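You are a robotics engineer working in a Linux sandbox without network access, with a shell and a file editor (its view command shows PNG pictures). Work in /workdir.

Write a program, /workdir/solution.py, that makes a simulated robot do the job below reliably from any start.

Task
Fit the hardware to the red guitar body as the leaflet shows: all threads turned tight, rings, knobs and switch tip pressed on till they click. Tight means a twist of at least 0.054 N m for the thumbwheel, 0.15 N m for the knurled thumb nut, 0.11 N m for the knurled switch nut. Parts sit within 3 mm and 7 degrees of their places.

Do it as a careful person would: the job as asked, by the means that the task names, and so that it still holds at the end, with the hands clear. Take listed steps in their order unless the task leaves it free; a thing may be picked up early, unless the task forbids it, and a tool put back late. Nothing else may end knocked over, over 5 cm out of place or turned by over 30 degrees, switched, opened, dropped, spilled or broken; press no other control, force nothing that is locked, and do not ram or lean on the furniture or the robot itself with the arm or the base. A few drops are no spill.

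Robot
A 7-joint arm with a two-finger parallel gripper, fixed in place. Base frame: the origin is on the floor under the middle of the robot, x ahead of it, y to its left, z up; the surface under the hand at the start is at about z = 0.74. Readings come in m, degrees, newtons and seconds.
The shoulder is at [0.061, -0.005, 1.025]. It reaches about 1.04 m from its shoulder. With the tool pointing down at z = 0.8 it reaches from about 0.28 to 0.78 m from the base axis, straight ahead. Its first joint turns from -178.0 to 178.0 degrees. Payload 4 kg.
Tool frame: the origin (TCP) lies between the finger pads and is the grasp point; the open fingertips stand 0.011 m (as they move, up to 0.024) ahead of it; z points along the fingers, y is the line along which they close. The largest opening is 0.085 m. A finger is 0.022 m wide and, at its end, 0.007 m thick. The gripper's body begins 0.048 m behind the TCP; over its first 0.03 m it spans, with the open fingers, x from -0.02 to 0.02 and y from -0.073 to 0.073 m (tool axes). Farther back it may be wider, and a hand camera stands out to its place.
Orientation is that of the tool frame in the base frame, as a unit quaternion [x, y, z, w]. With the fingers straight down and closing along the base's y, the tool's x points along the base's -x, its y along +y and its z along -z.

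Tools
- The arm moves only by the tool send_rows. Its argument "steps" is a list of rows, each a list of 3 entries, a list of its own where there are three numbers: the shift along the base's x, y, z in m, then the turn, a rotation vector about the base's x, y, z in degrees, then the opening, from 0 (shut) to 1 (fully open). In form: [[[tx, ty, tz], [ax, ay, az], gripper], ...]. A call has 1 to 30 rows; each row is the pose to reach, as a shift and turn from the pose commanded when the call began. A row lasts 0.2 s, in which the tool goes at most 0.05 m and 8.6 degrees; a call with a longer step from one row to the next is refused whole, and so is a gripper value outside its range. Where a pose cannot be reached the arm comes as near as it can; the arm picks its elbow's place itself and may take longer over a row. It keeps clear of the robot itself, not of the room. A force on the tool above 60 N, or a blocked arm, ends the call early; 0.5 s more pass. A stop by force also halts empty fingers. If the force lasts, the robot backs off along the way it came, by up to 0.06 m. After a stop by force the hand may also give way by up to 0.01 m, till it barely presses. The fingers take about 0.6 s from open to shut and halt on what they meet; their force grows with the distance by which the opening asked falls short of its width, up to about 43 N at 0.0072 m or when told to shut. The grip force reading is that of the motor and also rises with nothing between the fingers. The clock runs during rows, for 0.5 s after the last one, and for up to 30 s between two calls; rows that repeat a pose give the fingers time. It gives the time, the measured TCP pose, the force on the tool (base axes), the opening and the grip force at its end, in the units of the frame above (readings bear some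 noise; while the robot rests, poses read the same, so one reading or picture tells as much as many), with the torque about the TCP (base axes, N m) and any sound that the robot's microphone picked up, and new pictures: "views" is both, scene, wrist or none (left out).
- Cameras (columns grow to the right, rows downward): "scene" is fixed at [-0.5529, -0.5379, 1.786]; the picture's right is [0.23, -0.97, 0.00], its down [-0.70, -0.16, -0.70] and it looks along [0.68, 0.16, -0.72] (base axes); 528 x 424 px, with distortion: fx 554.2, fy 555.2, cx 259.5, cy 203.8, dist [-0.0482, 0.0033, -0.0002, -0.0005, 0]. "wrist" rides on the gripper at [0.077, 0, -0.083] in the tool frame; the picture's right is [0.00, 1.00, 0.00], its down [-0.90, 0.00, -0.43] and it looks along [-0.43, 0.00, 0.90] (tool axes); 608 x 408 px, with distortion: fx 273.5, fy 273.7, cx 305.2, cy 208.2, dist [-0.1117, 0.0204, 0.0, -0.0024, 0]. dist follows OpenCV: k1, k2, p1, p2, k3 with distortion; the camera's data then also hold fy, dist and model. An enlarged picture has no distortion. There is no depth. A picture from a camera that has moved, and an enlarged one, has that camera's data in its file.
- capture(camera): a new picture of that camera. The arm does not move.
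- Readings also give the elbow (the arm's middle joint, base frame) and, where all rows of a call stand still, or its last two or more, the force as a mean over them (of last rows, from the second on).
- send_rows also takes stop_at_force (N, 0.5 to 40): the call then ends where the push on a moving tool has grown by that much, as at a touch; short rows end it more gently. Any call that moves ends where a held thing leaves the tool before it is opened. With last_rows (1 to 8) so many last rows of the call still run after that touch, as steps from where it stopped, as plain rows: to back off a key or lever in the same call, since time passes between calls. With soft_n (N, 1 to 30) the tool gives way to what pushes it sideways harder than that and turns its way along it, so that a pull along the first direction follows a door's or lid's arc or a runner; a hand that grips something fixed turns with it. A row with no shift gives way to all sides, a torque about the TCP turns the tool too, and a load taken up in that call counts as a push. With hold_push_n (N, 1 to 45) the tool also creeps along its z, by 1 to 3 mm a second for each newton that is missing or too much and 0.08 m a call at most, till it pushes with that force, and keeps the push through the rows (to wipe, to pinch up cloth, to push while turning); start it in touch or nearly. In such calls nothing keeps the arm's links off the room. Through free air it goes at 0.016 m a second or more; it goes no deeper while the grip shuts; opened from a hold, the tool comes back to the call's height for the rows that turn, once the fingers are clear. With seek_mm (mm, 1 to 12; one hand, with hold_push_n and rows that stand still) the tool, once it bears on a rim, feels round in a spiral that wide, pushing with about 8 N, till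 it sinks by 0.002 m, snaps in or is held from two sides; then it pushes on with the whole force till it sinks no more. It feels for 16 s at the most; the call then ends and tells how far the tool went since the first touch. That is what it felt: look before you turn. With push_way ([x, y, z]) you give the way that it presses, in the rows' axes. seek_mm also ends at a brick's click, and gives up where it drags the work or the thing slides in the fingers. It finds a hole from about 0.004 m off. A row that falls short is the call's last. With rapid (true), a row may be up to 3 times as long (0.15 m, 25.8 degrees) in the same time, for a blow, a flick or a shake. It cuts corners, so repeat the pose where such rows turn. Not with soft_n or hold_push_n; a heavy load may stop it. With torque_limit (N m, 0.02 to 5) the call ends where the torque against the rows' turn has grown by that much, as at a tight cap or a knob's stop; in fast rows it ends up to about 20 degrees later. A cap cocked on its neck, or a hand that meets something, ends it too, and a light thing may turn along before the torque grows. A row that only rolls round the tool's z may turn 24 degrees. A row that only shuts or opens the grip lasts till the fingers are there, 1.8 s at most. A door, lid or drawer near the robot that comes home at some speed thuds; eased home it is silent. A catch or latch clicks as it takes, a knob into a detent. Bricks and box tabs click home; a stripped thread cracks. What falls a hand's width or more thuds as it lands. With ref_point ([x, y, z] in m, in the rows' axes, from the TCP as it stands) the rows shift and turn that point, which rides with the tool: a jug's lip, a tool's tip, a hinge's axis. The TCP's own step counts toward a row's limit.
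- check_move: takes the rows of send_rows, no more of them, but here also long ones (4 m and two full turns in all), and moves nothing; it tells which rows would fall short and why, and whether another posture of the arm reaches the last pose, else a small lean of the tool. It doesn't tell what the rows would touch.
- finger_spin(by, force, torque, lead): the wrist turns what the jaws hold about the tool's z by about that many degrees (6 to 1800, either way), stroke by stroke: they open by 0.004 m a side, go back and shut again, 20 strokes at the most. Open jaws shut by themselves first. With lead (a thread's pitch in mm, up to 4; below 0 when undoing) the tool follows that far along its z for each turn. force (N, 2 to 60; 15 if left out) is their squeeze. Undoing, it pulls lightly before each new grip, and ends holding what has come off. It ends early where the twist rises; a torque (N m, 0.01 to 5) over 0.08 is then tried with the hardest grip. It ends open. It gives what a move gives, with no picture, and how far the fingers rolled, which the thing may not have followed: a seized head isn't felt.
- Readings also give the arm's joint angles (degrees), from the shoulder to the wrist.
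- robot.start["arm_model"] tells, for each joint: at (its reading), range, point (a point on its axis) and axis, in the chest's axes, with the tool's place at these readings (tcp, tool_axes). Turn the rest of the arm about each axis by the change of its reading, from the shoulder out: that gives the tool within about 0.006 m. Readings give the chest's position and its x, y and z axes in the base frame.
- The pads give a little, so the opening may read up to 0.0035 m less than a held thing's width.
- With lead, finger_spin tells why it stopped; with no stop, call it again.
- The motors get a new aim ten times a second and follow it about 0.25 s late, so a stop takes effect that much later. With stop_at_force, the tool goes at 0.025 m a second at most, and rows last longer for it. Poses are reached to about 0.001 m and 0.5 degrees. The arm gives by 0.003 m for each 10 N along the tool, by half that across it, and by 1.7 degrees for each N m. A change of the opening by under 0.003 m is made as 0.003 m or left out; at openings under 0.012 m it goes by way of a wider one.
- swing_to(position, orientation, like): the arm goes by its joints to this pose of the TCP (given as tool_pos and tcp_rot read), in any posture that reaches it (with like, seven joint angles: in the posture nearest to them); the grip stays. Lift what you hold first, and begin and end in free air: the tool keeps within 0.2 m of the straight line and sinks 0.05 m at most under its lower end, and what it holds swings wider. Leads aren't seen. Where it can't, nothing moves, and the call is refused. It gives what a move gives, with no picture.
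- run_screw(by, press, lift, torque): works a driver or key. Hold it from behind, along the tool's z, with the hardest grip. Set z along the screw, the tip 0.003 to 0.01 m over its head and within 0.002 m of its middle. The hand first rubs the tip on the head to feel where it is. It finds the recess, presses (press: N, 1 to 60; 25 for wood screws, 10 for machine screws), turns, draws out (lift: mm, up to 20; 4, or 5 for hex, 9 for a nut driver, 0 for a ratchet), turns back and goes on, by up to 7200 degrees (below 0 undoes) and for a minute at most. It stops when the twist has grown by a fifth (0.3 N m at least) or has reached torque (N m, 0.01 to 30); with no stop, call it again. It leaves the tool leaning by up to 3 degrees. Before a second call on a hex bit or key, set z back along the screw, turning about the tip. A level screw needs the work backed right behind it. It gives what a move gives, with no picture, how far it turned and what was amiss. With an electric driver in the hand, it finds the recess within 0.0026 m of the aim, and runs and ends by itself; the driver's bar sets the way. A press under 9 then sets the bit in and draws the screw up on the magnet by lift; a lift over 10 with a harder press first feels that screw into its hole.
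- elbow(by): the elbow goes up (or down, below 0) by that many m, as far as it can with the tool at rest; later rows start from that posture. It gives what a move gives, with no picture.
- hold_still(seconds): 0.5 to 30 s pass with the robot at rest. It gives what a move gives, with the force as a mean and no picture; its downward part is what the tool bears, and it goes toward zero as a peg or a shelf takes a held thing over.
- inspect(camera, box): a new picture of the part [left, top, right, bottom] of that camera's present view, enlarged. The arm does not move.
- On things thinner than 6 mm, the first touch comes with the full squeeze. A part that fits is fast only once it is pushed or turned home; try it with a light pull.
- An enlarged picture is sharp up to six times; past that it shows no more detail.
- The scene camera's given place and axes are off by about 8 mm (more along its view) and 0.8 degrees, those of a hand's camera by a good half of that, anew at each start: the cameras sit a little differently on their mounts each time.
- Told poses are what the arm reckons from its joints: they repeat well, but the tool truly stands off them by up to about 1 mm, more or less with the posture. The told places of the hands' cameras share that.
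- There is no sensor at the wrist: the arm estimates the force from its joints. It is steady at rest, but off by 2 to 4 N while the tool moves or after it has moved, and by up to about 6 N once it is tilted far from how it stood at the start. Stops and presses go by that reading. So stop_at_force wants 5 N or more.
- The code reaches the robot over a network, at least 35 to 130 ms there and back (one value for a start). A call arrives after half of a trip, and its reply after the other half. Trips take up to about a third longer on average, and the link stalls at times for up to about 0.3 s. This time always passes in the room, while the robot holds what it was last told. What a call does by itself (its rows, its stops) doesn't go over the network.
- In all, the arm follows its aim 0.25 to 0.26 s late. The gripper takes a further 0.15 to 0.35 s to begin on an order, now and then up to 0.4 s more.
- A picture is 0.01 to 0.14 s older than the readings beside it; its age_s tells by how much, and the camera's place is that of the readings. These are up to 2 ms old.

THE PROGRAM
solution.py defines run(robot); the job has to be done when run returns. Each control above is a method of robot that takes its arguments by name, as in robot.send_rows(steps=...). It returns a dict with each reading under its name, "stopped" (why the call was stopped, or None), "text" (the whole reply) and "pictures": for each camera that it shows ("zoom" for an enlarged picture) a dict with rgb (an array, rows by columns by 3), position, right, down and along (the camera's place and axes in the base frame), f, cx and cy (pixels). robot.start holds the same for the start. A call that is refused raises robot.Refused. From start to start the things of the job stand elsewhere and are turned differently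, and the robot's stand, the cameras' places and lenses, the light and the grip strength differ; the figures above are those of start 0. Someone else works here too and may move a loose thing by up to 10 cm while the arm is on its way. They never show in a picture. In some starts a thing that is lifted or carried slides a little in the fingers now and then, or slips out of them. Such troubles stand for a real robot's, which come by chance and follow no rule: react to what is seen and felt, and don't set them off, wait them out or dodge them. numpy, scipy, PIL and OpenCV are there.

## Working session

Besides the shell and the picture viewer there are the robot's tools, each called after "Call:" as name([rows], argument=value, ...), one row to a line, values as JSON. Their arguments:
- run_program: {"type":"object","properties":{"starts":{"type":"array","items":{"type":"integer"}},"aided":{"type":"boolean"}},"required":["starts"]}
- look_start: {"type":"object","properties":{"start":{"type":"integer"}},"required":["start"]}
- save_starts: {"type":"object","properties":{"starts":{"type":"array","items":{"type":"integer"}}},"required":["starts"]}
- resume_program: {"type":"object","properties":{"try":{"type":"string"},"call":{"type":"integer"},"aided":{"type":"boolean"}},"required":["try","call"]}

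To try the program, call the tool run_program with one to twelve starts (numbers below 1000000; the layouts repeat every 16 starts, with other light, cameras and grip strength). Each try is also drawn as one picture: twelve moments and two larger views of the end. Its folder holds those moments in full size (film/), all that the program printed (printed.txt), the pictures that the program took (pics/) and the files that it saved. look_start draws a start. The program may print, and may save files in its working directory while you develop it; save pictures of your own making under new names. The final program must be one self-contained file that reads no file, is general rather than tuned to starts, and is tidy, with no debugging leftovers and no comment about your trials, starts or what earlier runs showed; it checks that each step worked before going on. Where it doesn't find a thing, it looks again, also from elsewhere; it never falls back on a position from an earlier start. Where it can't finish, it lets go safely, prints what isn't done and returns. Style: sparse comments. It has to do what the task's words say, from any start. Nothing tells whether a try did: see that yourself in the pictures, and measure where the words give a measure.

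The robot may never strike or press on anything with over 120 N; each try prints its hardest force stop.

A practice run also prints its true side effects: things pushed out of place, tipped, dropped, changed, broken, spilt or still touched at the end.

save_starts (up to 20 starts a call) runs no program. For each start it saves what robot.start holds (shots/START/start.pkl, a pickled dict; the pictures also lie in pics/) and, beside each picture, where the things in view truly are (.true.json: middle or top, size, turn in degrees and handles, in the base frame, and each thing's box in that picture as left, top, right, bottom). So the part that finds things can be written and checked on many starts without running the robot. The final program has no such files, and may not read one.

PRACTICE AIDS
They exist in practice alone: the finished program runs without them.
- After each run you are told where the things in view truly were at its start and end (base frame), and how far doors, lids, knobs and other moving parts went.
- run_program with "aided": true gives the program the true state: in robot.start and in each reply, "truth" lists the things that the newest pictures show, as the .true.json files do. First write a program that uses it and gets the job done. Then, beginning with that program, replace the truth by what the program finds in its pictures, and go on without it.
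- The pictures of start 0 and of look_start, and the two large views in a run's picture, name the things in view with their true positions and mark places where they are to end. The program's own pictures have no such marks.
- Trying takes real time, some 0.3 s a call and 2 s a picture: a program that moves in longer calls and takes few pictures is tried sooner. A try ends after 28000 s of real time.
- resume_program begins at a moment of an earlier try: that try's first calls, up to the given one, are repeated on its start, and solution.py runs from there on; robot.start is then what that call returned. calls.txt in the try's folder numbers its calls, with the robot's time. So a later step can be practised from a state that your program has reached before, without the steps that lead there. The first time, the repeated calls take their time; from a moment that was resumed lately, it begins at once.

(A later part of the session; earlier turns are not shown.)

```bash
cd /workdir && cat src/87_fitting.py src/90_run.py
```

```text
# ---------------------------------------------------------------- the job

# The fingers turn a nut by sweep degrees a stroke, their tips so many mm above the body and offset from its axis.
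Stroke = namedtuple("Stroke", "tips offset sweep")
Thread = namedtuple("Thread", "turns torque first last")
WHEEL_THREAD = Thread(3, 0.14, Stroke(1.8, 0, 210), Stroke(1.8, 0, 210))
SWITCH_THREAD = Thread(6, 0.2, Stroke(3.5, 0, 210), Stroke(3.5, 0, 210))
STUD_THREAD = Thread(6, 0.25, Stroke(18.2, 0, 210), Stroke(12.5, 3, 34))


class Job:
    """A part's place on the body; heights (mm) of the fitting's top, and of the part's foot when put on and when home."""

    def __init__(self, name, kind, at, entry, rest, home, thread=None):
        self.name, self.kind, self.at, self.thread = name, kind, at, thread
        self.seat, self.depth, self.play = level(np.r_[at, home] * MM), (entry - home) * MM, (rest - home) * MM
        self.press = rest > home and not thread


JOBS = ([Job("thumbwheel", WHEEL, at, 19.1, 5.4, 3.1, WHEEL_THREAD) for at in POSTS]
        + [Job("switch washer", WASHER, SWITCH, 21, 0, 0), Job("tailpiece", TAILPIECE, (-133, 0), 21.1, 2.1, 2.1),
           Job("switch nut", SWITCH_NUT, SWITCH, 21, 8.1, 2, SWITCH_THREAD)]
        + [Job("thumb nut", THUMB_NUT, at, 21.1, 17.7, 10, STUD_THREAD) for at in STUDS]
        + [Job("pad", PAD, at, 0, -20, -20) for at in CAVITIES]
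        + [Job(f"{colour} pickup", PICKUP, at, 0, -12, -12) for colour, at in zip(("black", "silver"), CAVITIES)]
        + [Job("ring", RING, at, 10, 1.6, 0) for at in CAVITIES]
        + [Job("pickguard", GUARD, (48.8, -73.3), 13.2, 7, 7), Job("bridge", BRIDGE, (-89, 0), 19.1, 8.1, 8.1),
           Job("switch tip", TIP, SWITCH, 21, 13.5, 12)]
        + [Job(f"{colour} knob", KNOB, at, 12.2, 3.8, 2.3) for colour, at in zip(("black", "black", "gold", "gold"), POTS)])


class Fitter(Handler):
    """Fits the parts one by one."""

    def choose(self, job):
        """The easiest part to take among those that suit; the dark ones of a kind are fitted first."""
        while job.kind in self.missing:
            self.search(job.kind)
        wanted = sum(other.name == job.name for other in JOBS[len(self.fitted):])
        parts = sorted((part for part in self.loose if part.kind is job.kind), key=lambda part: part.colour[0])
        for part in parts:
            if apart(part.pose, self.body @ job.seat) < job.kind.radius + job.depth:
                return part
        return min(parts[:wanted], key=lambda part: -5 * part.on_body + min(
            (grip.cost for grip in grips(part, self.relief(part), self.hand)), default=99))

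    def hindrance(self, part, place):
        """A loose part that must be moved before this one can be taken and brought to its place."""
        for other in self.loose:
            if other is not part and other.on_body and other.gap_to(place) < 0.022:
                return other
        self.study(part)
        return self.neighbour_to_move(part)

    def seat_under(self, job, part):
        """The job's seat, turned as the part is, if the part already lies on its fitting."""
        seat, corners = self.body @ job.seat, job.kind.corners
        turn = heading((inverse(seat) @ part.pose)[:3, 0])
        seat = seat @ about(2, turn - wrapped(turn, job.kind.period) if job.kind.period else turn)
        off = carried(inverse(seat) @ part.pose, corners) - corners
        sunk = job.kind is PAD and np.abs(off[:, :2]).max() < 0.008 and part.middle[2] < self.body[2, 3]
        if sunk or np.abs(off[:, :2]).max() < 0.0018 and off[:, 2].max() < job.play + 0.0025:
            return seat

    def put_on(self, job):
        """Gets a suitable part onto its fitting, changing the grip as need be; tells whether it was not there yet."""
        for _ in range(10):
            if not self.held:
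                part = self.choose(job)
                seat = self.seat_under(job, part)
                if seat is not None:
                    self.loose.remove(part)
                    self.placed, part.pose = part, seat
                    return False
                place = Part(job.kind, self.body @ job.seat)
                target = self.hindrance(part, place) or part
                target.hinders = [] if target is part else [(part, 0.045), (place, 0.026)]
                self.grasp(target, self.approach(target))
                part.views = []
            if self.grip.final and not self.held.hinders:
                seat = self.insert(job)
                if job.press and tilt_of(self.hand.pose) < 10:
                    self.hand.press(job.play + 0.0006)
                self.placed = Part(job.kind, seat)
                self.let_go(0.007)
                return True
            self.failed_grips.append(self.grip.tool)
            self.set_aside()
        raise Setback(f"the {job.name} cannot be taken upright")

    def sight_body(self, at):
        """The body's pose as the fittings near a place show it from here."""
        def near(p):
            return np.hypot(*np.subtract(p, at)) < 60
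        solids = sum((FITTINGS[place] for place in FITTINGS if near(place)), [])
        solids += [Solid(circle(job.kind.width / MM, *job.at), *(job.seat[2, 3] + np.r_[0, job.kind.height]) / MM)
                   for job in JOBS[:len(self.fitted)] if job.thread and near(job.at)]
        shape = Shape(solids, [rim for place, rim in RIMS.items() if near(place)])
        points = np.vstack([solid.corners for solid in shape.solids] + [p for p, _ in shape.marks])
        view = self.look(carried(self.body, padded(points, 0.006)))
        view.screens.append((self.held.kind.shape, view.tool @ self.held.pose))
        fits = [refine([view], shape, self.body, (doubt, doubt, 0.01, 0.01, 0.01, 0.01), frame(np.r_[at, 0] * MM))
                for doubt in (0.6, 2.5)]
        score, body = max(((support([view], shape, fit) - 0.15 * i, fit) for i, fit in enumerate(fits)),
                          key=lambda fit: fit[0])
        if score > 0.55 and apart(body, self.body) > 0.0012:
            self.move_body(body)
        return body if score > 0.45 else self.body

    def insert(self, job):
        """Lowers the held part onto its fitting as far as it or the fingers will go; gives its seat."""
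        hand, relief, part = self.hand, self.relief(), self.held

        def tool(body, turn, height=0.0):
            return lifted(body @ job.seat @ about(2, turn) @ inverse(part.pose), height)
        cost, turn = min((self.strain(relief, tool(self.body, turn), 0.008)[0], turn)
                         for turn in range(0, 360, job.kind.period or 10))
        if cost == np.inf:
            raise self.spoiled("cannot be brought to its place in this grip")
        above = tool(self.body, turn, job.depth + 0.014)
        aside = (-0.02, 0, 0) if job.kind.radius < 0.015 else (-0.03, job.kind.width / 2 + 0.018, 0)
        aside = frame(carried(level((0, 0, 0), heading(above[:3, 0])), aside)) @ above
        headroom = max(self.headroom(relief, T) for T in hand.path([aside, above]))
        self.travel(lifted(aside, headroom))
        self.check_hold()
        body, relief = self.sight_body(job.at), self.relief()
        hand.line(tool(body, turn, job.depth + 0.014 + headroom))
        hand.settle(tool(body, turn, job.depth + 0.002))
        rise = max(-0.001, relief.intrusion(tool(body, turn), (hand.width, hand.width + 0.006)) + 0.0008)
        stop = max(rise, job.play)
        enough = stop + np.clip((job.depth - stop) / 2, 0.002, 0.003)
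        self.feel_hold()
        hand.clicked = False
        height = rise + hand.lower(tool(body, turn, rise))
        for _ in range(3):
            if height > enough and job.kind is not PAD:
                hand.seek()
                height = rise + hand.pose[2, 3] - tool(body, turn, rise)[2, 3]
        self.feel_hold()
        if height > enough and job.kind is not PAD:
            hand.line(tool(body, turn, job.depth + 0.01), 0.005)
            part.misses += 1
            raise Setback(f"the {job.name} did not go on") if part.misses % 2 else self.spoiled("does not go on")
        return body @ job.seat @ about(2, turn)

    def wring(self, job, tool):
        """Whether the nut bears its torque."""
        hand = self.hand
        hand.settle(tool)
        outcome = hand.ask("finger_spin", by=14, torque=job.thread.torque, lead=0.05)
        hand.open(hand.order)
        return "rose to the torque" in str(outcome)

    def tighten(self, job, fresh):
        """Runs a nut down its thread in long strokes, then with the fingers deep beside it till it is tight."""
        hand, across = self.hand, self.body[:3, 1]
        turns, _, first, last = job.thread
        wide, shut = job.kind.width + 0.007, job.kind.width - 0.003

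        def tool(stroke, turn):
            axis = np.r_[self.placed.pose[:2, 3], self.body[2, 3] + stroke.tips * MM + fingertip(job.kind.width)]
            return level(axis, turn) @ pointing(across * np.copysign(stroke.offset * MM, job.at[1]), heading(across))

        def turning(stroke, turn):
            now = wrapped(heading(hand.pose[:3, 0]) - heading(across))
            return [tool(stroke, a) for a in np.linspace(now, turn, 3 + int(abs(turn - now) / (8 if stroke.offset else 23)))]

        def twist(stroke, **limit):
            hand.roll(turning(stroke, stroke.sweep / 2), wide)
            return hand.roll(turning(stroke, -stroke.sweep / 2), shut, **limit)

        def get_round(stroke):
            hand.order = wide
            self.travel(lifted(tool(stroke, 0), 0.025))
            hand.settle(lifted(tool(stroke, 0), 0.019))
            return hand.lower(tool(stroke, 0)) < 0.002
        left, tight = 360 * turns, False
        if not get_round(first if fresh else last):
            return False
        if fresh:
            for _ in range(int(0.8 * left / first.sweep)):
                twist(first)
                left -= first.sweep
            if first != last:
                hand.roll(turning(first, 0), wide)
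                if not get_round(last):
                    return False
        for count in range(360 * turns // last.sweep + 15):
            if twist(last, torque_limit=0.33) or count >= left // last.sweep:
                turn = 6 + (10 if last.offset else 15) * (1 - count % 3)
                hand.roll(turning(last, turn), wide)
                tight = all(self.wring(job, tool(last, turn)) for _ in range(2))
                if tight:
                    break
        hand.line(lifted(hand.pose, 0.035), 0.01)
        hand.ask("elbow", by=0.2)
        return tight

    def touch(self, job, seat):
        """Sets the fingertips on a placed part; gives the tool's pose where it would be seated."""
        hand = self.hand
        hand.order = (PICKUP.width + 0.005) * (job.kind is RING)
        tool = pointing(carried(seat, UP * job.kind.height) + UP * fingertip(hand.order), heading(self.body[:3, 1]))
        above = lifted(tool, max(0.025, job.depth + 0.008))
        self.travel(above)
        hand.settle(lifted(above, -0.006))
        hand.lower(lifted(tool, -0.004))
        return tool

    def press(self, job, seat):
        """Presses a part home with the fingertips."""
        hand, tool = self.hand, self.touch(job, seat)
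        if job.kind is RING:
            hand.open(PICKUP.width + 0.0015)
        hand.press(0.01)
        if job.kind is RING:
            hand.open(PICKUP.width + 0.005)
        hand.line(lifted(tool, 0.035), 0.01)
        if not hand.clicked:
            raise Setback(f"the {job.name} did not click")

    def tamp(self, job, seat):
        """Whether a pad is felt on its cavity's floor, after pushes on its middle and its ends if need be."""
        hand = self.hand
        for y in (0, -0.022, 0.022, 0):
            tool = self.touch(job, seat @ frame([0, y, 0]))
            if hand.pose[2, 3] > tool[2, 3] + 0.0012:
                hand.lower(lifted(tool, -0.004), 15)
            error = hand.pose[2, 3] - tool[2, 3]
            hand.line(lifted(tool, 0.045), 0.01)
            if y == 0 and not 0.002 < error < job.depth - 0.003:
                return abs(error) < 0.002
        return False

    def sits(self, job, leeway=0.0):
        """Whether the placed part is seen on its seat, or at most leeway above it."""
        for yaw in (0, 50, -50):
            if yaw > 0:
                self.check_body()
            seat = self.placed.pose
            if yaw:
                self.travel(self.viewpoint(seat[:3, 3], 0.19, yaw, 0))
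            view = self.view_of(seat, job.kind, 0.012)
            view.screens.append((CAVITY_WALLS, self.body))
            pose = refine([view], job.kind.shape, lifted(seat, leeway / 2), (0.4, 0.4, 2.5, 1, 1, 0.5))
            x, y, z = carried(inverse(seat), pose[:3, 3])
            if (support([view], job.kind.shape, pose) > 0.6 and np.hypot(x, y) < 0.0025
                    and -0.003 < z < leeway + 0.0025 and tilt_of(pose) < 5):
                return True
        return False

    def fit(self, job):
        hand = self.hand
        fresh = not self.placed and self.put_on(job)
        part, seen = self.placed, bool(self.placed.views)
        if job.press and not hand.clicked and (seen or self.sits(job, 0.005)):
            self.press(job, part.pose)
        fast = self.tighten(job, fresh) if job.thread else hand.clicked or not job.press
        if fast and job.kind is THUMB_NUT:
            self.check_body()
        done = fast and (self.tamp(job, part.pose) if job.kind is PAD else seen or self.sits(job))
        self.placed = None
        if not done:
            raise self.lost(part, "is not in its place")
        self.fitted.append(part)
        hand.clicked, self.failed_grips = False, []

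    def recover(self):
        """Comes free after a setback."""
        hand = self.hand
        if self.grip:
            self.failed_grips.append(self.grip.tool)
        hand.unload()
        if self.slipped:
            print(f"Also, {self.lost(self.held, 'has slipped out of the fingers')}.")
        if self.held:
            hand.line(hand.within_reach(lifted(hand.pose, 0.01)), 0.01)
        else:
            self.let_go()
        if hand.flipped:
            hand.unflip()
        if self.loose and not self.held:
            self.check_body()

    def persist(self, step, *arguments):
        """Repeats a step after setbacks, now and then taking stock of the whole bench."""
        for attempt in range(30):
            self.mind_time()
            try:
                if attempt:
                    self.recover()
                if attempt % 5 == 4 and self.loose and not (self.held or self.placed):
                    self.take_stock()
                return step(*arguments)
            except Setback as setback:
                print(f"Setback: {setback}.")
        raise Defeat("too many setbacks in a row")

    def withdraw(self):
        """Lays down what is still held and takes the hand away."""
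        hand = self.hand
        if self.held:
            try:
                self.set_aside()
            except Setback:
                hand.line(lifted(hand.pose, -0.15), 0.005, stop_at_force=7)
                self.let_go()
        hand.line(hand.within_reach(lifted(hand.pose, 0.08)))


def run(robot):
    fitter = Fitter(robot)
    try:
        fitter.persist(fitter.find_body)
        fitter.persist(fitter.survey)
        for job in JOBS:
            fitter.persist(fitter.fit, job)
    except (Defeat, Setback) as trouble:
        print(f"Giving up: {trouble}.")
    try:
        fitter.withdraw()
    except (Defeat, Setback) as trouble:
        print(f"The hand could not be withdrawn: {trouble}.")
    left = JOBS[len(fitter.fitted):]
    print("Not fitted: " + ", ".join(job.name for job in left) if left else "All the hardware is fitted.")
```

```bash
cd /workdir && cat src/85_handling.py src/80_bench.py
```

```text
# ---------------------------------------------------------------- picking up and setting down

TOPPLE_GAP = 0.024


class Handler(Bench):
    """Picks parts up and lays them down."""

    def watch(self, part):
        """Corrects a loose part's pose from a close look."""
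        view = self.view_of(part.pose, part.kind)
        part.views = part.views[-2:] + [view]
        pose = fit_part(part.views, part.kind, part.pose, self.floor_under(part), 0.06)
        upright = frame(UP * part.kind.height / 2, pose[:3, :3].T)
        pose = refine([view], part.kind.shape, pose, (0.6, 0.6, 0.01, 0.01, 0.01, 0.01), upright)
        afloat = (len(part.views) < 3 and not part.kind.perch
                  and self.relief(part).depth(carried(pose, part.kind.inside), 3) < -0.003)
        if afloat or support([view], part.kind.shape, pose) < 0.5:
            raise self.lost(part, "is not where it was")
        part.pose = pose

    def study(self, part):
        """Looks from two sides at a part that may have slid askew on its rest."""
        if part.kind in (WHEEL, WASHER) and not part.views:
            for yaw in (-60, 60):
                self.travel(self.viewpoint(part.middle, 0.2, yaw, -5))
                self.watch(part)

    def best_grip(self, part):
        """The best grip that the arm can get to and that has not failed before."""
        def cost(grip):
            return grip.cost + 4 * sum(alike(grip.tool, T, 0.01, 15) for T in self.failed_grips)
        options = sorted(grips(part, self.relief(part), self.hand), key=cost)[:30]
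        grip = next((grip for grip in options if self.can_enter(grip.tool)), None)
        if (grip is None or self.fumbles >= 3) and len(part.views) > 2 and self.drag(part):
            raise self.lost(part, "had to be dragged to a better place")
        if grip is None:
            raise self.lost(part, "cannot be gripped where it seems to lie")
        return grip

    def can_enter(self, tool):
        return self.hand.keeps_clear(self.hand.within_reach(tool @ frame(-0.045 * UP)), tool)

    def drag(self, part):
        """Slides a part under the fingertips to where there is more room; tells whether there was a way."""
        hand, self.fumbles = self.hand, 0
        for tool, shift in islice(drags(part, self.relief(part), self.floor_under(part), hand), 8):
            if self.can_enter(tool):
                hand.order = 0.0
                self.travel(hand.within_reach(tool @ frame(-0.035 * UP)))
                hand.settle(tool @ frame(-0.012 * UP))
                hand.line(tool @ frame(0.012 * UP), 0.001, stop_at_force=6)
                hand.send([hand.pose] * 4, hold_push_n=6, push_way=[0, 0, -1])
                hand.line(frame(shift) @ hand.pose, 0.002, hold_push_n=6, push_way=[0, 0, -1], stop_at_force=12)
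                hand.line(hand.within_reach(hand.pose @ frame(-0.04 * UP)), 0.01)
                part.pose = frame(shift) @ part.pose
                return True
        return False

    def neighbour_to_move(self, part):
        """A loose part that is too close for a safe grip on this one, if there is any."""
        def risk(target, *gone):
            return min((grip.risk for grip in grips(target, self.relief(target, *gone), self.hand)), default=99)
        near = sorted((other for other in self.loose if other is not part and other.kind not in RESTS
                       and part.gap_to(other) < 0.04), key=part.gap_to)
        worry = risk(part) if near else 0
        if worry >= 2 and risk(part, *near) <= worry - 2:
            return min((other for other in near if risk(other) < worry), key=lambda other: risk(part, other), default=None)

    def approach(self, part):
        """Comes close to a part, looking on the way, till the best grip holds good."""
        hand = self.hand
        self.study(part)
        for looks in range(5):
            self.grip = self.best_grip(part)
            start = self.grip.tool @ frame(-0.045 * UP)
            if looks and alike(start, hand.pose, 0.008, 11.5):
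                break
            hand.order = self.grip.opening
            self.travel(hand.within_reach(start))
            self.watch(part)
        return self.grip

    def grasp(self, part, grip):
        hand = self.hand
        hand.order = grip.opening
        self.fumbles += 1
        hand.line(grip.tool @ frame(-0.028 * UP), rest=2)
        hand.line(grip.tool, 0.003, stop_at_force=8)
        if apart(hand.pose, grip.tool) > 0.0025:
            hand.line(hand.pose @ frame(-0.02 * UP))
            raise self.lost(part, "has something in the fingers' way")
        if grip.bite < 0.0035 and hand.lower(lifted(grip.tool, -0.006)) > 0.0008:
            hand.line(lifted(hand.pose, fingertip(grip.width) - fingertip(grip.opening) - 0.0008))
        elif abs(hand.pose[2, 3] - grip.tool[2, 3]) > 0.0005:
            hand.line(grip.tool, 0.001, rest=2, stop_at_force=8)
        hand.open(max(0.0, grip.width - 0.009))
        if not -0.004 < hand.width - grip.width < 0.003:
            raise self.lost(part, "was not gripped")
        self.loose.remove(part)
        miss = inverse(hand.pose) @ grip.tool
        part.pose, part.views = nudge(np.r_[miss[:3, 3], rotvec(miss)] * (1, 0, 1, 0, 1, 0)) @ grip.held, []
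        self.held = part
        if hand.line(hand.within_reach(lifted(hand.pose, 0.016)), 0.004, stop_at_force=15):
            raise self.lost(part, "did not come up")
        self.feel_hold()
        self.fumbles = 0

    @property
    def slipped(self):
        return self.held and self.hand.width < min(self.hand.order + 0.002, self.grip.width - 0.004)

    def feel_hold(self):
        if self.slipped:
            raise self.lost(self.held, "has slipped out of the fingers")

    def spoiled(self, why):
        """Marks the grip as one to be changed, and gives the setback to raise."""
        self.grip = self.grip._replace(final=False)
        return Setback(f"the {self.held.kind.name} {why}")

    def check_hold(self):
        """Measures how the part sits between the fingers: as it was taken, or sunk, or shifted in any way."""
        self.feel_hold()
        part, shape = self.held, self.held.kind.shape
        view = self.view_of(self.hand.pose @ part.pose, part.kind, 0.006)
        axes = frame(UP * part.kind.height / 2, part.pose[:3, :3].T)
        guesses = [((0.5, 0.3, 0.01, 0.01, 0.01, 0.5), 0.1)]
        if tilt_of(part.pose) < 10:
            guesses += [((0.2, 0.3, 2, 0.01, 0.01, 0.5), 0.03), ((2, 0.3, 2, 2, 6, 2), 0.0)]
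        fits = []
        for spread, odds in guesses:
            fit = refine([view], shape, view.tool @ part.pose, spread, axes)
            score, held = support([view], shape, fit), inverse(view.tool) @ fit
            if score > 0.5:
                fits.append((score + odds - 0.1 * max(0.0, abs(held[0, 3] - part.pose[0, 3]) / MM - 0.6), held))
        if not fits:
            raise self.spoiled("sits askew in the fingers")
        part.pose = max(fits, key=lambda fit: fit[0])[1]

    def let_go(self, gap=0.008, back=0.03):
        hand = self.hand
        self.held = None
        hand.open(min(hand.width + gap, FULL_OPENING))
        hand.line(hand.within_reach(hand.pose @ frame(-back * UP)), 0.01)

    def strain(self, relief, tool, gap):
        """How awkward it is to let go at a pose, and by how much the fingers must stay above it."""
        hand = self.hand
        joints = hand.joints(lifted(tool, 0.035)) and hand.joints(tool)
        if not joints or relief.gap(tool, hand.width + gap, self.load) < 0.01:
            return np.inf, 0.0
        rise = max(0.0, relief.intrusion(tool, (hand.width, hand.width + gap), 2))
        return rise / 0.002 + abs(joints[6]) / 70 + abs(joints[4]) / 90, rise

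    def resting_places(self, lying, surface, patches, margin):
        """Free poses for the held part on patches of a surface, the easiest first."""
        part, relief, places = self.held, self.relief(), []
        footprint = part.kind.inside * (1.1, 1.1, 1)
        for at, yaw in product(patches, range(0, 360, 15)):
            pose = surface @ level(np.r_[at, 0] * MM, yaw) @ lying
            under, tool = carried(pose, footprint), pose @ inverse(part.pose)
            flat = np.abs(np.r_[relief.heights(under, 0), relief.heights(under, margin)] - surface[2, 3]).max() < MM
            if flat and all(Part(part.kind, pose).gap_to(other) > gap for other, gap in part.hinders):
                cost, rise = self.strain(relief, tool, 0.012)
                if cost < np.inf and rise < 0.005 and tool[2, 2] < -0.4:
                    places.append((cost, pose, rise))
        return [place[1:] for place in sorted(places, key=lambda place: place[0])]

    def brinks(self, lying):
        """Tool poses that let the held part fall into a posture on the body, the lower finger beyond the edge."""
        kind, relief, places = self.held.kind, self.relief(), []
        tool = toppling(kind, self.held.pose, lying)
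        if tool is None:
            return []
        room = grid(np.linspace(-0.022, 0.022, 9), np.linspace(-0.008 - kind.length / 2, kind.length / 2, 23))
        for (point, way), turn, inset in product(zip(*along(BODY_OUTLINE, 0, 12)), (-15, 0, 15), (0.021, 0.016)):
            place = self.body @ level(point, heading(-way) + turn) @ frame([0, -inset, 0])
            heights = relief.heights(carried(place, room), 0) - self.body[2, 3]
            if heights.max() < MM and heights[room[..., 1] < 0.008].min() > -MM:
                cost, rise = self.strain(relief, place @ tool, TOPPLE_GAP)
                if cost < np.inf and rise == 0:
                    places.append((cost - 100 * inset + abs(turn) / 30, place @ tool))
        return [tool for _, tool in sorted(places, key=lambda place: place[0])]

    def lay(self, tool, height, gap):
        """Lowers the held part till it touches, or to a height above a pose, and lets go."""
        self.travel(lifted(tool, height + 0.014))
        self.feel_hold()
        self.hand.lower(lifted(tool, height))
        self.let_go(gap)

    def set_aside(self):
        """Lays the held part down, the right way up if it can be, where it can be taken in a better grip."""
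        part, relief = self.held, self.relief()
        grounds = [(self.body, FREE_PATCHES, 4), (self.table, TABLE_PATCHES, 13)][::-1 if part.hinders else 1]
        grounds.append((self.table, TABLE_PATCHES, 4))
        for turns_left, lying in enumerate(part.kind.preferred):
            places = next(filter(None, (self.resting_places(lying, *ground) for ground in grounds)), None)
            if places:
                break
            for tool in self.brinks(lying)[:10]:
                if self.hand.keeps_clear(lifted(tool, 0.012)):
                    self.lay(tool, -0.003, TOPPLE_GAP)
                    self.last_seen = carried(tool, part.middle)
                    return self.search(part.kind)
        else:
            raise Setback(f"there is no place to lay the {part.kind.name} down")
        pose, rise = next((place for place in places[:40] if any(
            grip.cost < 6 + 7 * turns_left for grip in grips(Part(part.kind, place[0]), relief, self.hand))), places[0])
        self.lay(pose @ inverse(part.pose), rise - 0.001, 0.01)
        part.pose, part.hinders = pose, []
        self.loose.append(part)


# ---------------------------------------------------------------- looking round and moving about

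PATIENCE = 9000  # seconds


class Bench:
    """Knows where things are, and moves the hand among them."""

    def __init__(self, robot):
        self.robot, self.hand = robot, Hand(robot)
        self.table, self.body, self.leaflet = None, None, (-0.3, 0.27)
        self.loose, self.fitted, self.held, self.placed = [], [], None, None
        self.grip, self.failed_grips, self.fumbles, self.last_seen = None, [], 0, None

    @property
    def load(self):
        return carried(self.held.pose, self.held.kind.corners) if self.held else np.zeros((0, 3))

    @property
    def known(self):
        return self.loose + self.fitted + ([self.held] if self.held else [])

    @property
    def missing(self):
        return [kind for kind in KINDS if sum(part.kind is kind for part in self.known) < kind.count]

    def relief(self, *without):
        loose = [part for part in self.loose if part not in without]
        return Relief(self.table, self.leaflet, self.body, self.fitted, loose)

    def floor_under(self, part):
        heights = self.relief(*self.loose).heights(carried(part.pose, part.kind.corners), 0)
        return float(np.percentile(heights, 60, method="lower"))

    def lost(self, part, why):
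        """Forgets a part, to be looked for round where it was, and gives the setback to raise."""
        self.last_seen = self.hand.pose[:3, 3] if part is self.held else part.middle
        self.loose = [other for other in self.loose if other is not part]
        self.held = None
        return Setback(f"the {part.kind.name} {why}")

    def mind_time(self):
        if self.hand.reply["clock"] > PATIENCE:
            raise Defeat("it takes too long")

    def spot_body(self):
        """The body's rough pose, seen from above where the scene camera shows it or else from other places."""
        hand, scene = self.hand, self.robot.start["pictures"]["scene"]
        spots = [carried(rough_body(View(scene, told_pose(scene)))[1], [-0.02, -0.03, 0])]
        for spot in spots + [carried(about(2, a), [0.48, 0, TABLE_Z + BODY_HEIGHT]) for a in (0, -45, -90, 45, 90)]:
            hand.swing(hand.aimed(spot, 0.42, hand.bearing(spot), 25.5))
            score, body = rough_body(hand.wrap(hand.zoom(np.zeros(2), np.full(2, np.inf))))
            if score > 0.25:
                return body
        raise Defeat("the guitar body is nowhere to be seen")

    def find_body(self):
        """Measures the body's pose and the hand camera's mount from all round."""
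        hand, body = self.hand, self.spot_body()
        views, poses = [], []
        for x, distance, yaw, lean in [(0, 0.26, 0, 10), (-0.09, 0.25, 80, 0), (0.09, 0.25, 80, 5),
                                       (-0.09, 0.25, -80, 5), (0.09, 0.25, -80, 0), (0, 0.21, 0, -5)]:
            hand.follow([hand.aimed(carried(body, [x, 0, 0]), distance, heading(body[:3, 1]) + yaw, lean)])
            view = hand.look(carried(body, padded(box([-0.065, 0.065], [-0.036, 0.036], [0]), 0.012 if views else 0.03)))
            score, pose = locate_body(view, body)
            if score > 0.45:
                if not views:
                    body = level(np.r_[pose[:2, 3], body[2, 3]], heading(pose[:3, 0]))
                views.append(view)
                poses.append(pose)
        if len(views) < 4:
            raise Setback("the body's cavities are not seen")
        mount, body, error = calibrate(views, poses)
        if error > MM:
            raise Setback("the views of the body disagree")
        hand.mount, self.body, self.table = mount, body, lifted(body, -BODY_HEIGHT)

    def move_body(self, body):
        """Takes a new pose for the body, and for all that it carries."""
        for part in self.fitted + [part for part in self.loose if part.on_body] + [self.placed] * bool(self.placed):
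            part.pose = body @ inverse(self.body) @ part.pose
        self.body = body

    def check_body(self):
        """Looks at the whole body, and follows it if it has slid."""
        fittings = np.array([np.r_[at, 0] * MM for at in FITTINGS])
        self.travel(self.viewpoint(carried(self.body, [-0.03, -0.02, 0]), 0.33, 0, 22))
        view = self.look(carried(self.body, padded(fittings, 0.03)))
        found = locate_body(view, self.body, heights=(0, 7))[1]
        guesses = self.body, level(np.r_[found[:2, 3], self.body[2, 3]], heading(found[:3, 0]))
        view.screens = []
        fits = [refine([view], BODY_FEATURES, guess, (1.5, 1.5, 0.01, 0.01, 0.01, 0.6)) for guess in guesses]
        score, body = max(((support([view], BODY_FEATURES, fit), fit) for fit in fits), key=lambda fit: fit[0])
        slid = np.linalg.norm(carried(body - self.body, fittings), axis=1).max()
        if slid > 0.0015 and score > max(0.45, support([view], BODY_FEATURES, self.body) + 0.1):
            self.move_body(body)

    def overlook(self, target, tiles, half):
        """Views of tiles of the table from a pose above them."""
        self.travel(target)
        return [self.look(carried(self.table, box([x - half[0], x + half[0]], [y - half[1], y + half[1]], [0])))
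                for x, y in tiles]

    def survey(self, kinds=KINDS + RESTS):
        """Finds the loose parts and their rests beside the body and in front of it."""
        self.hand.order = FULL_OPENING
        found, sides = [], []
        for x, y, lean in ((-0.345, 0.06, 25.5), (-0.015, -0.19, 12), (0.315, 0.06, 25.5)):
            above = self.hand.aimed(carried(self.table, [x, y, 0]), 0.42, heading(self.table[:3, 1]), lean)
            if y > 0:
                views = self.overlook(above, [(x, y + shift) for shift in (-0.18, 0, 0.18)], (0.15, 0.1))
                found += sightings(views, kinds, self.table @ frame([x, y, 0]), (0.13, 0.27))
                sides += views
            else:
                views = self.overlook(above, [(x - 0.12, -0.16), (x + 0.12, -0.16)], (0.14, 0.09))
                found += sightings(views, kinds, self.table @ frame([x, -0.16, 0]), (0.21, 0.045))
        self.leaflet = leaflet_sides(sides, self.table)
        self.loose = [part for part in self.loose if part.on_body or part.views or part.kind not in kinds]
        self.loose += sifted(found, self.known)

    def take_stock(self):
        """Surveys again, and looks on the body for what is then missing."""
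        kinds = [kind for kind in KINDS if kind not in self.missing]
        self.survey(kinds + RESTS)
        for kind, x in product(kinds, (-0.11, 0.07)):
            if kind in self.missing:
                self.scan(kind, x, 0, 0)

    def scan(self, kind, x, y, yaw):
        """Looks widely round a place for a part that lies flat, on the table or on the body."""
        above = self.viewpoint(carried(self.table, [x, y, 0]), 0.36, yaw, 22)
        views = self.overlook(above, [(x, y - 0.06), (x, y + 0.06)], (0.14, 0.08))
        found = []
        for surface in [self.table] + [lifted(self.table, BODY_HEIGHT)] * bool(abs(x + 0.02) < 0.33):
            found += [part for part in sightings(views, [kind], surface @ frame([x, y, 0]), (0.125, 0.125), 0.06)
                      if abs(self.floor_under(part) - surface[2, 3]) < 0.022]
        for part in sifted(found, self.known):
            self.hunt(kind, *carried(inverse(self.table), part.middle)[:2], yaw, 0.025)

    def hunt(self, kind, x, y, yaw, half=0.065):
        """Looks close to a place for a part in any attitude, from above and then from the sides."""
        relief, spot, found = self.relief(), carried(self.table, [x, y, 0]), []
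        spot[2] = relief.heights(spot, 0)
        self.travel(self.viewpoint(spot, 0.28, yaw, 25))
        ring = spot + np.c_[circle(2 * (half + kind.radius)), np.zeros(36)]
        hunt = Hunt(self.look(ring), kind, relief, self.known)
        for poses in islice(hunt.suspects(spot, half), 3):
            side_views = []
            for turn in (-60, 60):
                self.travel(self.viewpoint(poses[0][:3, 3], 0.21, turn, -5))
                side_views.append(self.view_of(poses[0], kind, 0.025))
            found.append(hunt.confirmed(poses, side_views))
            if found[-1].score > 0.75:
                break
        best = max(found, key=lambda part: part.score, default=None)
        if best and best.score > (0.58 if yaw else 0.66):
            self.loose.append(best)

    def search(self, kind):
        """Looks where a part was last seen, then ever farther from there, then all over again from other sides."""
        self.hand.order = FULL_OPENING
        wide = [(x, y) for y in (-0.09, 0.1) for x in (-0.36, -0.14, 0.08, 0.31)] + [(-0.36, 0.27), (0.31, 0.27)]
        close = [(x, y) for x in np.arange(-0.41, 0.4, 0.13) for y in np.arange(-0.14, 0.3, 0.13)
                 if y < LEAFLET_FOOT or not self.leaflet[0] < x < self.leaflet[1]]
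        looks = [(self.scan, at, 0.6) for at in wide] + [(self.hunt, at, 1.0) for at in close]
        if self.last_seen is not None:
            near = carried(inverse(self.table), self.last_seen)[:2]
            looks = [(self.scan, near, 0.0), (self.hunt, near, 0.0)] + looks
            looks.sort(key=lambda look: look[2] * np.linalg.norm(near - look[1]))
        rounds = sorted(product((0, 70, -70), enumerate(looks)), key=lambda r: r[1][0] * (5 if r[0] else 1))
        for yaw, (_, (look, at, _)) in rounds:
            self.mind_time()
            try:
                look(kind, *at, yaw)
            except Setback as setback:
                print(f"Passing over a place: {setback}.")
            if kind not in self.missing:
                return
        raise Defeat(f"a {kind.name} is nowhere to be seen")

    def headroom(self, relief, tool):
        """By how much a pose must rise for the hand and its load to be well clear."""
        hand = self.hand
        if self.held:
            need = max(relief.intrusion(tool, [hand.width], 6), relief.depth(carried(tool, self.load), 6)) + 0.01
        else:
            need = relief.intrusion(tool, np.linspace(*sorted((hand.order, hand.width)), 3), 6) + 0.022
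        return max(0.0, need)

    def route(self, goal):
        """The way to a pose, low over what is in the way and round the leaflet."""
        hand, relief, load = self.hand, self.relief(), self.load
        opening = max(hand.order, hand.width)

        def detour(T):
            x, y, _ = carried(relief.back, T[:3, 3])
            side = min(0, self.leaflet[0] - 0.13 - x) if x < 0 else max(0, self.leaflet[1] + 0.13 - x)
            aside = frame(self.table[:3, 0] * side * (y > 0.15)) @ T
            return [aside, frame(-self.table[:3, 1] * max(0, y - 0.04)) @ aside]

        def raised(poses):
            need = np.array([self.headroom(relief, T) for T in poses])
            s = np.cumsum([0] + [np.linalg.norm((a - b)[:2, 3]) + 0.003 for a, b in zip(poses, poses[1:])])
            z = np.array([T[2, 3] for T in poses])
            slack = (np.abs(s[:, None] - s) - 0.02).clip(0) + 1.0 * (need == 0)
            rise = ((z + need - slack).max(1) - z).clip(0)
            return [hand.within_reach(lifted(T, h)) for T, h in zip(poses, rise)]
        start = hand.pose
        out, back = detour(start), detour(goal)
        wanted = min([0.015] + [relief.gap(T, opening, load) - 0.002 for T in (start, goal)])
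        routes = []
        for way in ([], [out[1], back[1]], out + back[::-1]):
            poses = raised(hand.path([start] + way + [goal]))
            routes.append((min(wanted, *(relief.gap(T, opening, load) for T in poses)), poses))
            if routes[-1][0] >= wanted:
                break
        gap, poses = max(routes, key=lambda route: route[0])
        if gap < min(wanted, 0) - 0.003:
            raise Setback("there is no way round the leaflet")
        return poses + [goal, goal]

    def travel(self, goal):
        hand = self.hand
        for _ in range(2):
            if hand.flipped and not self.held:
                hand.unflip()
            hand.follow(self.route(goal))
            if self.held or not hand.flipped:
                return

    def look(self, points):
        view = self.hand.look(points)
        view.screens = [(part.kind.shape, part.pose) for part in self.fitted]
        return view

    def view_of(self, pose, kind, margin=0.008):
        return self.look(padded(carried(pose, kind.corners), margin))

    def viewpoint(self, target, distance, yaw, lean):
        """A free pose from which to see the target."""
        relief, hand = self.relief(), self.hand
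        for back, turn in product((0, 0.04, 0.09, 0.16), (0, -30, 30, -60, 60)):
            T = hand.aimed(target, distance + back, hand.bearing(target) + yaw + turn, lean)
            if relief.gap(T, hand.order) > 0.015 and relief.intrusion(T, [hand.order], 6) < -0.01 and hand.keeps_clear(T):
                return T
        raise Setback("there is no room to look from")
```

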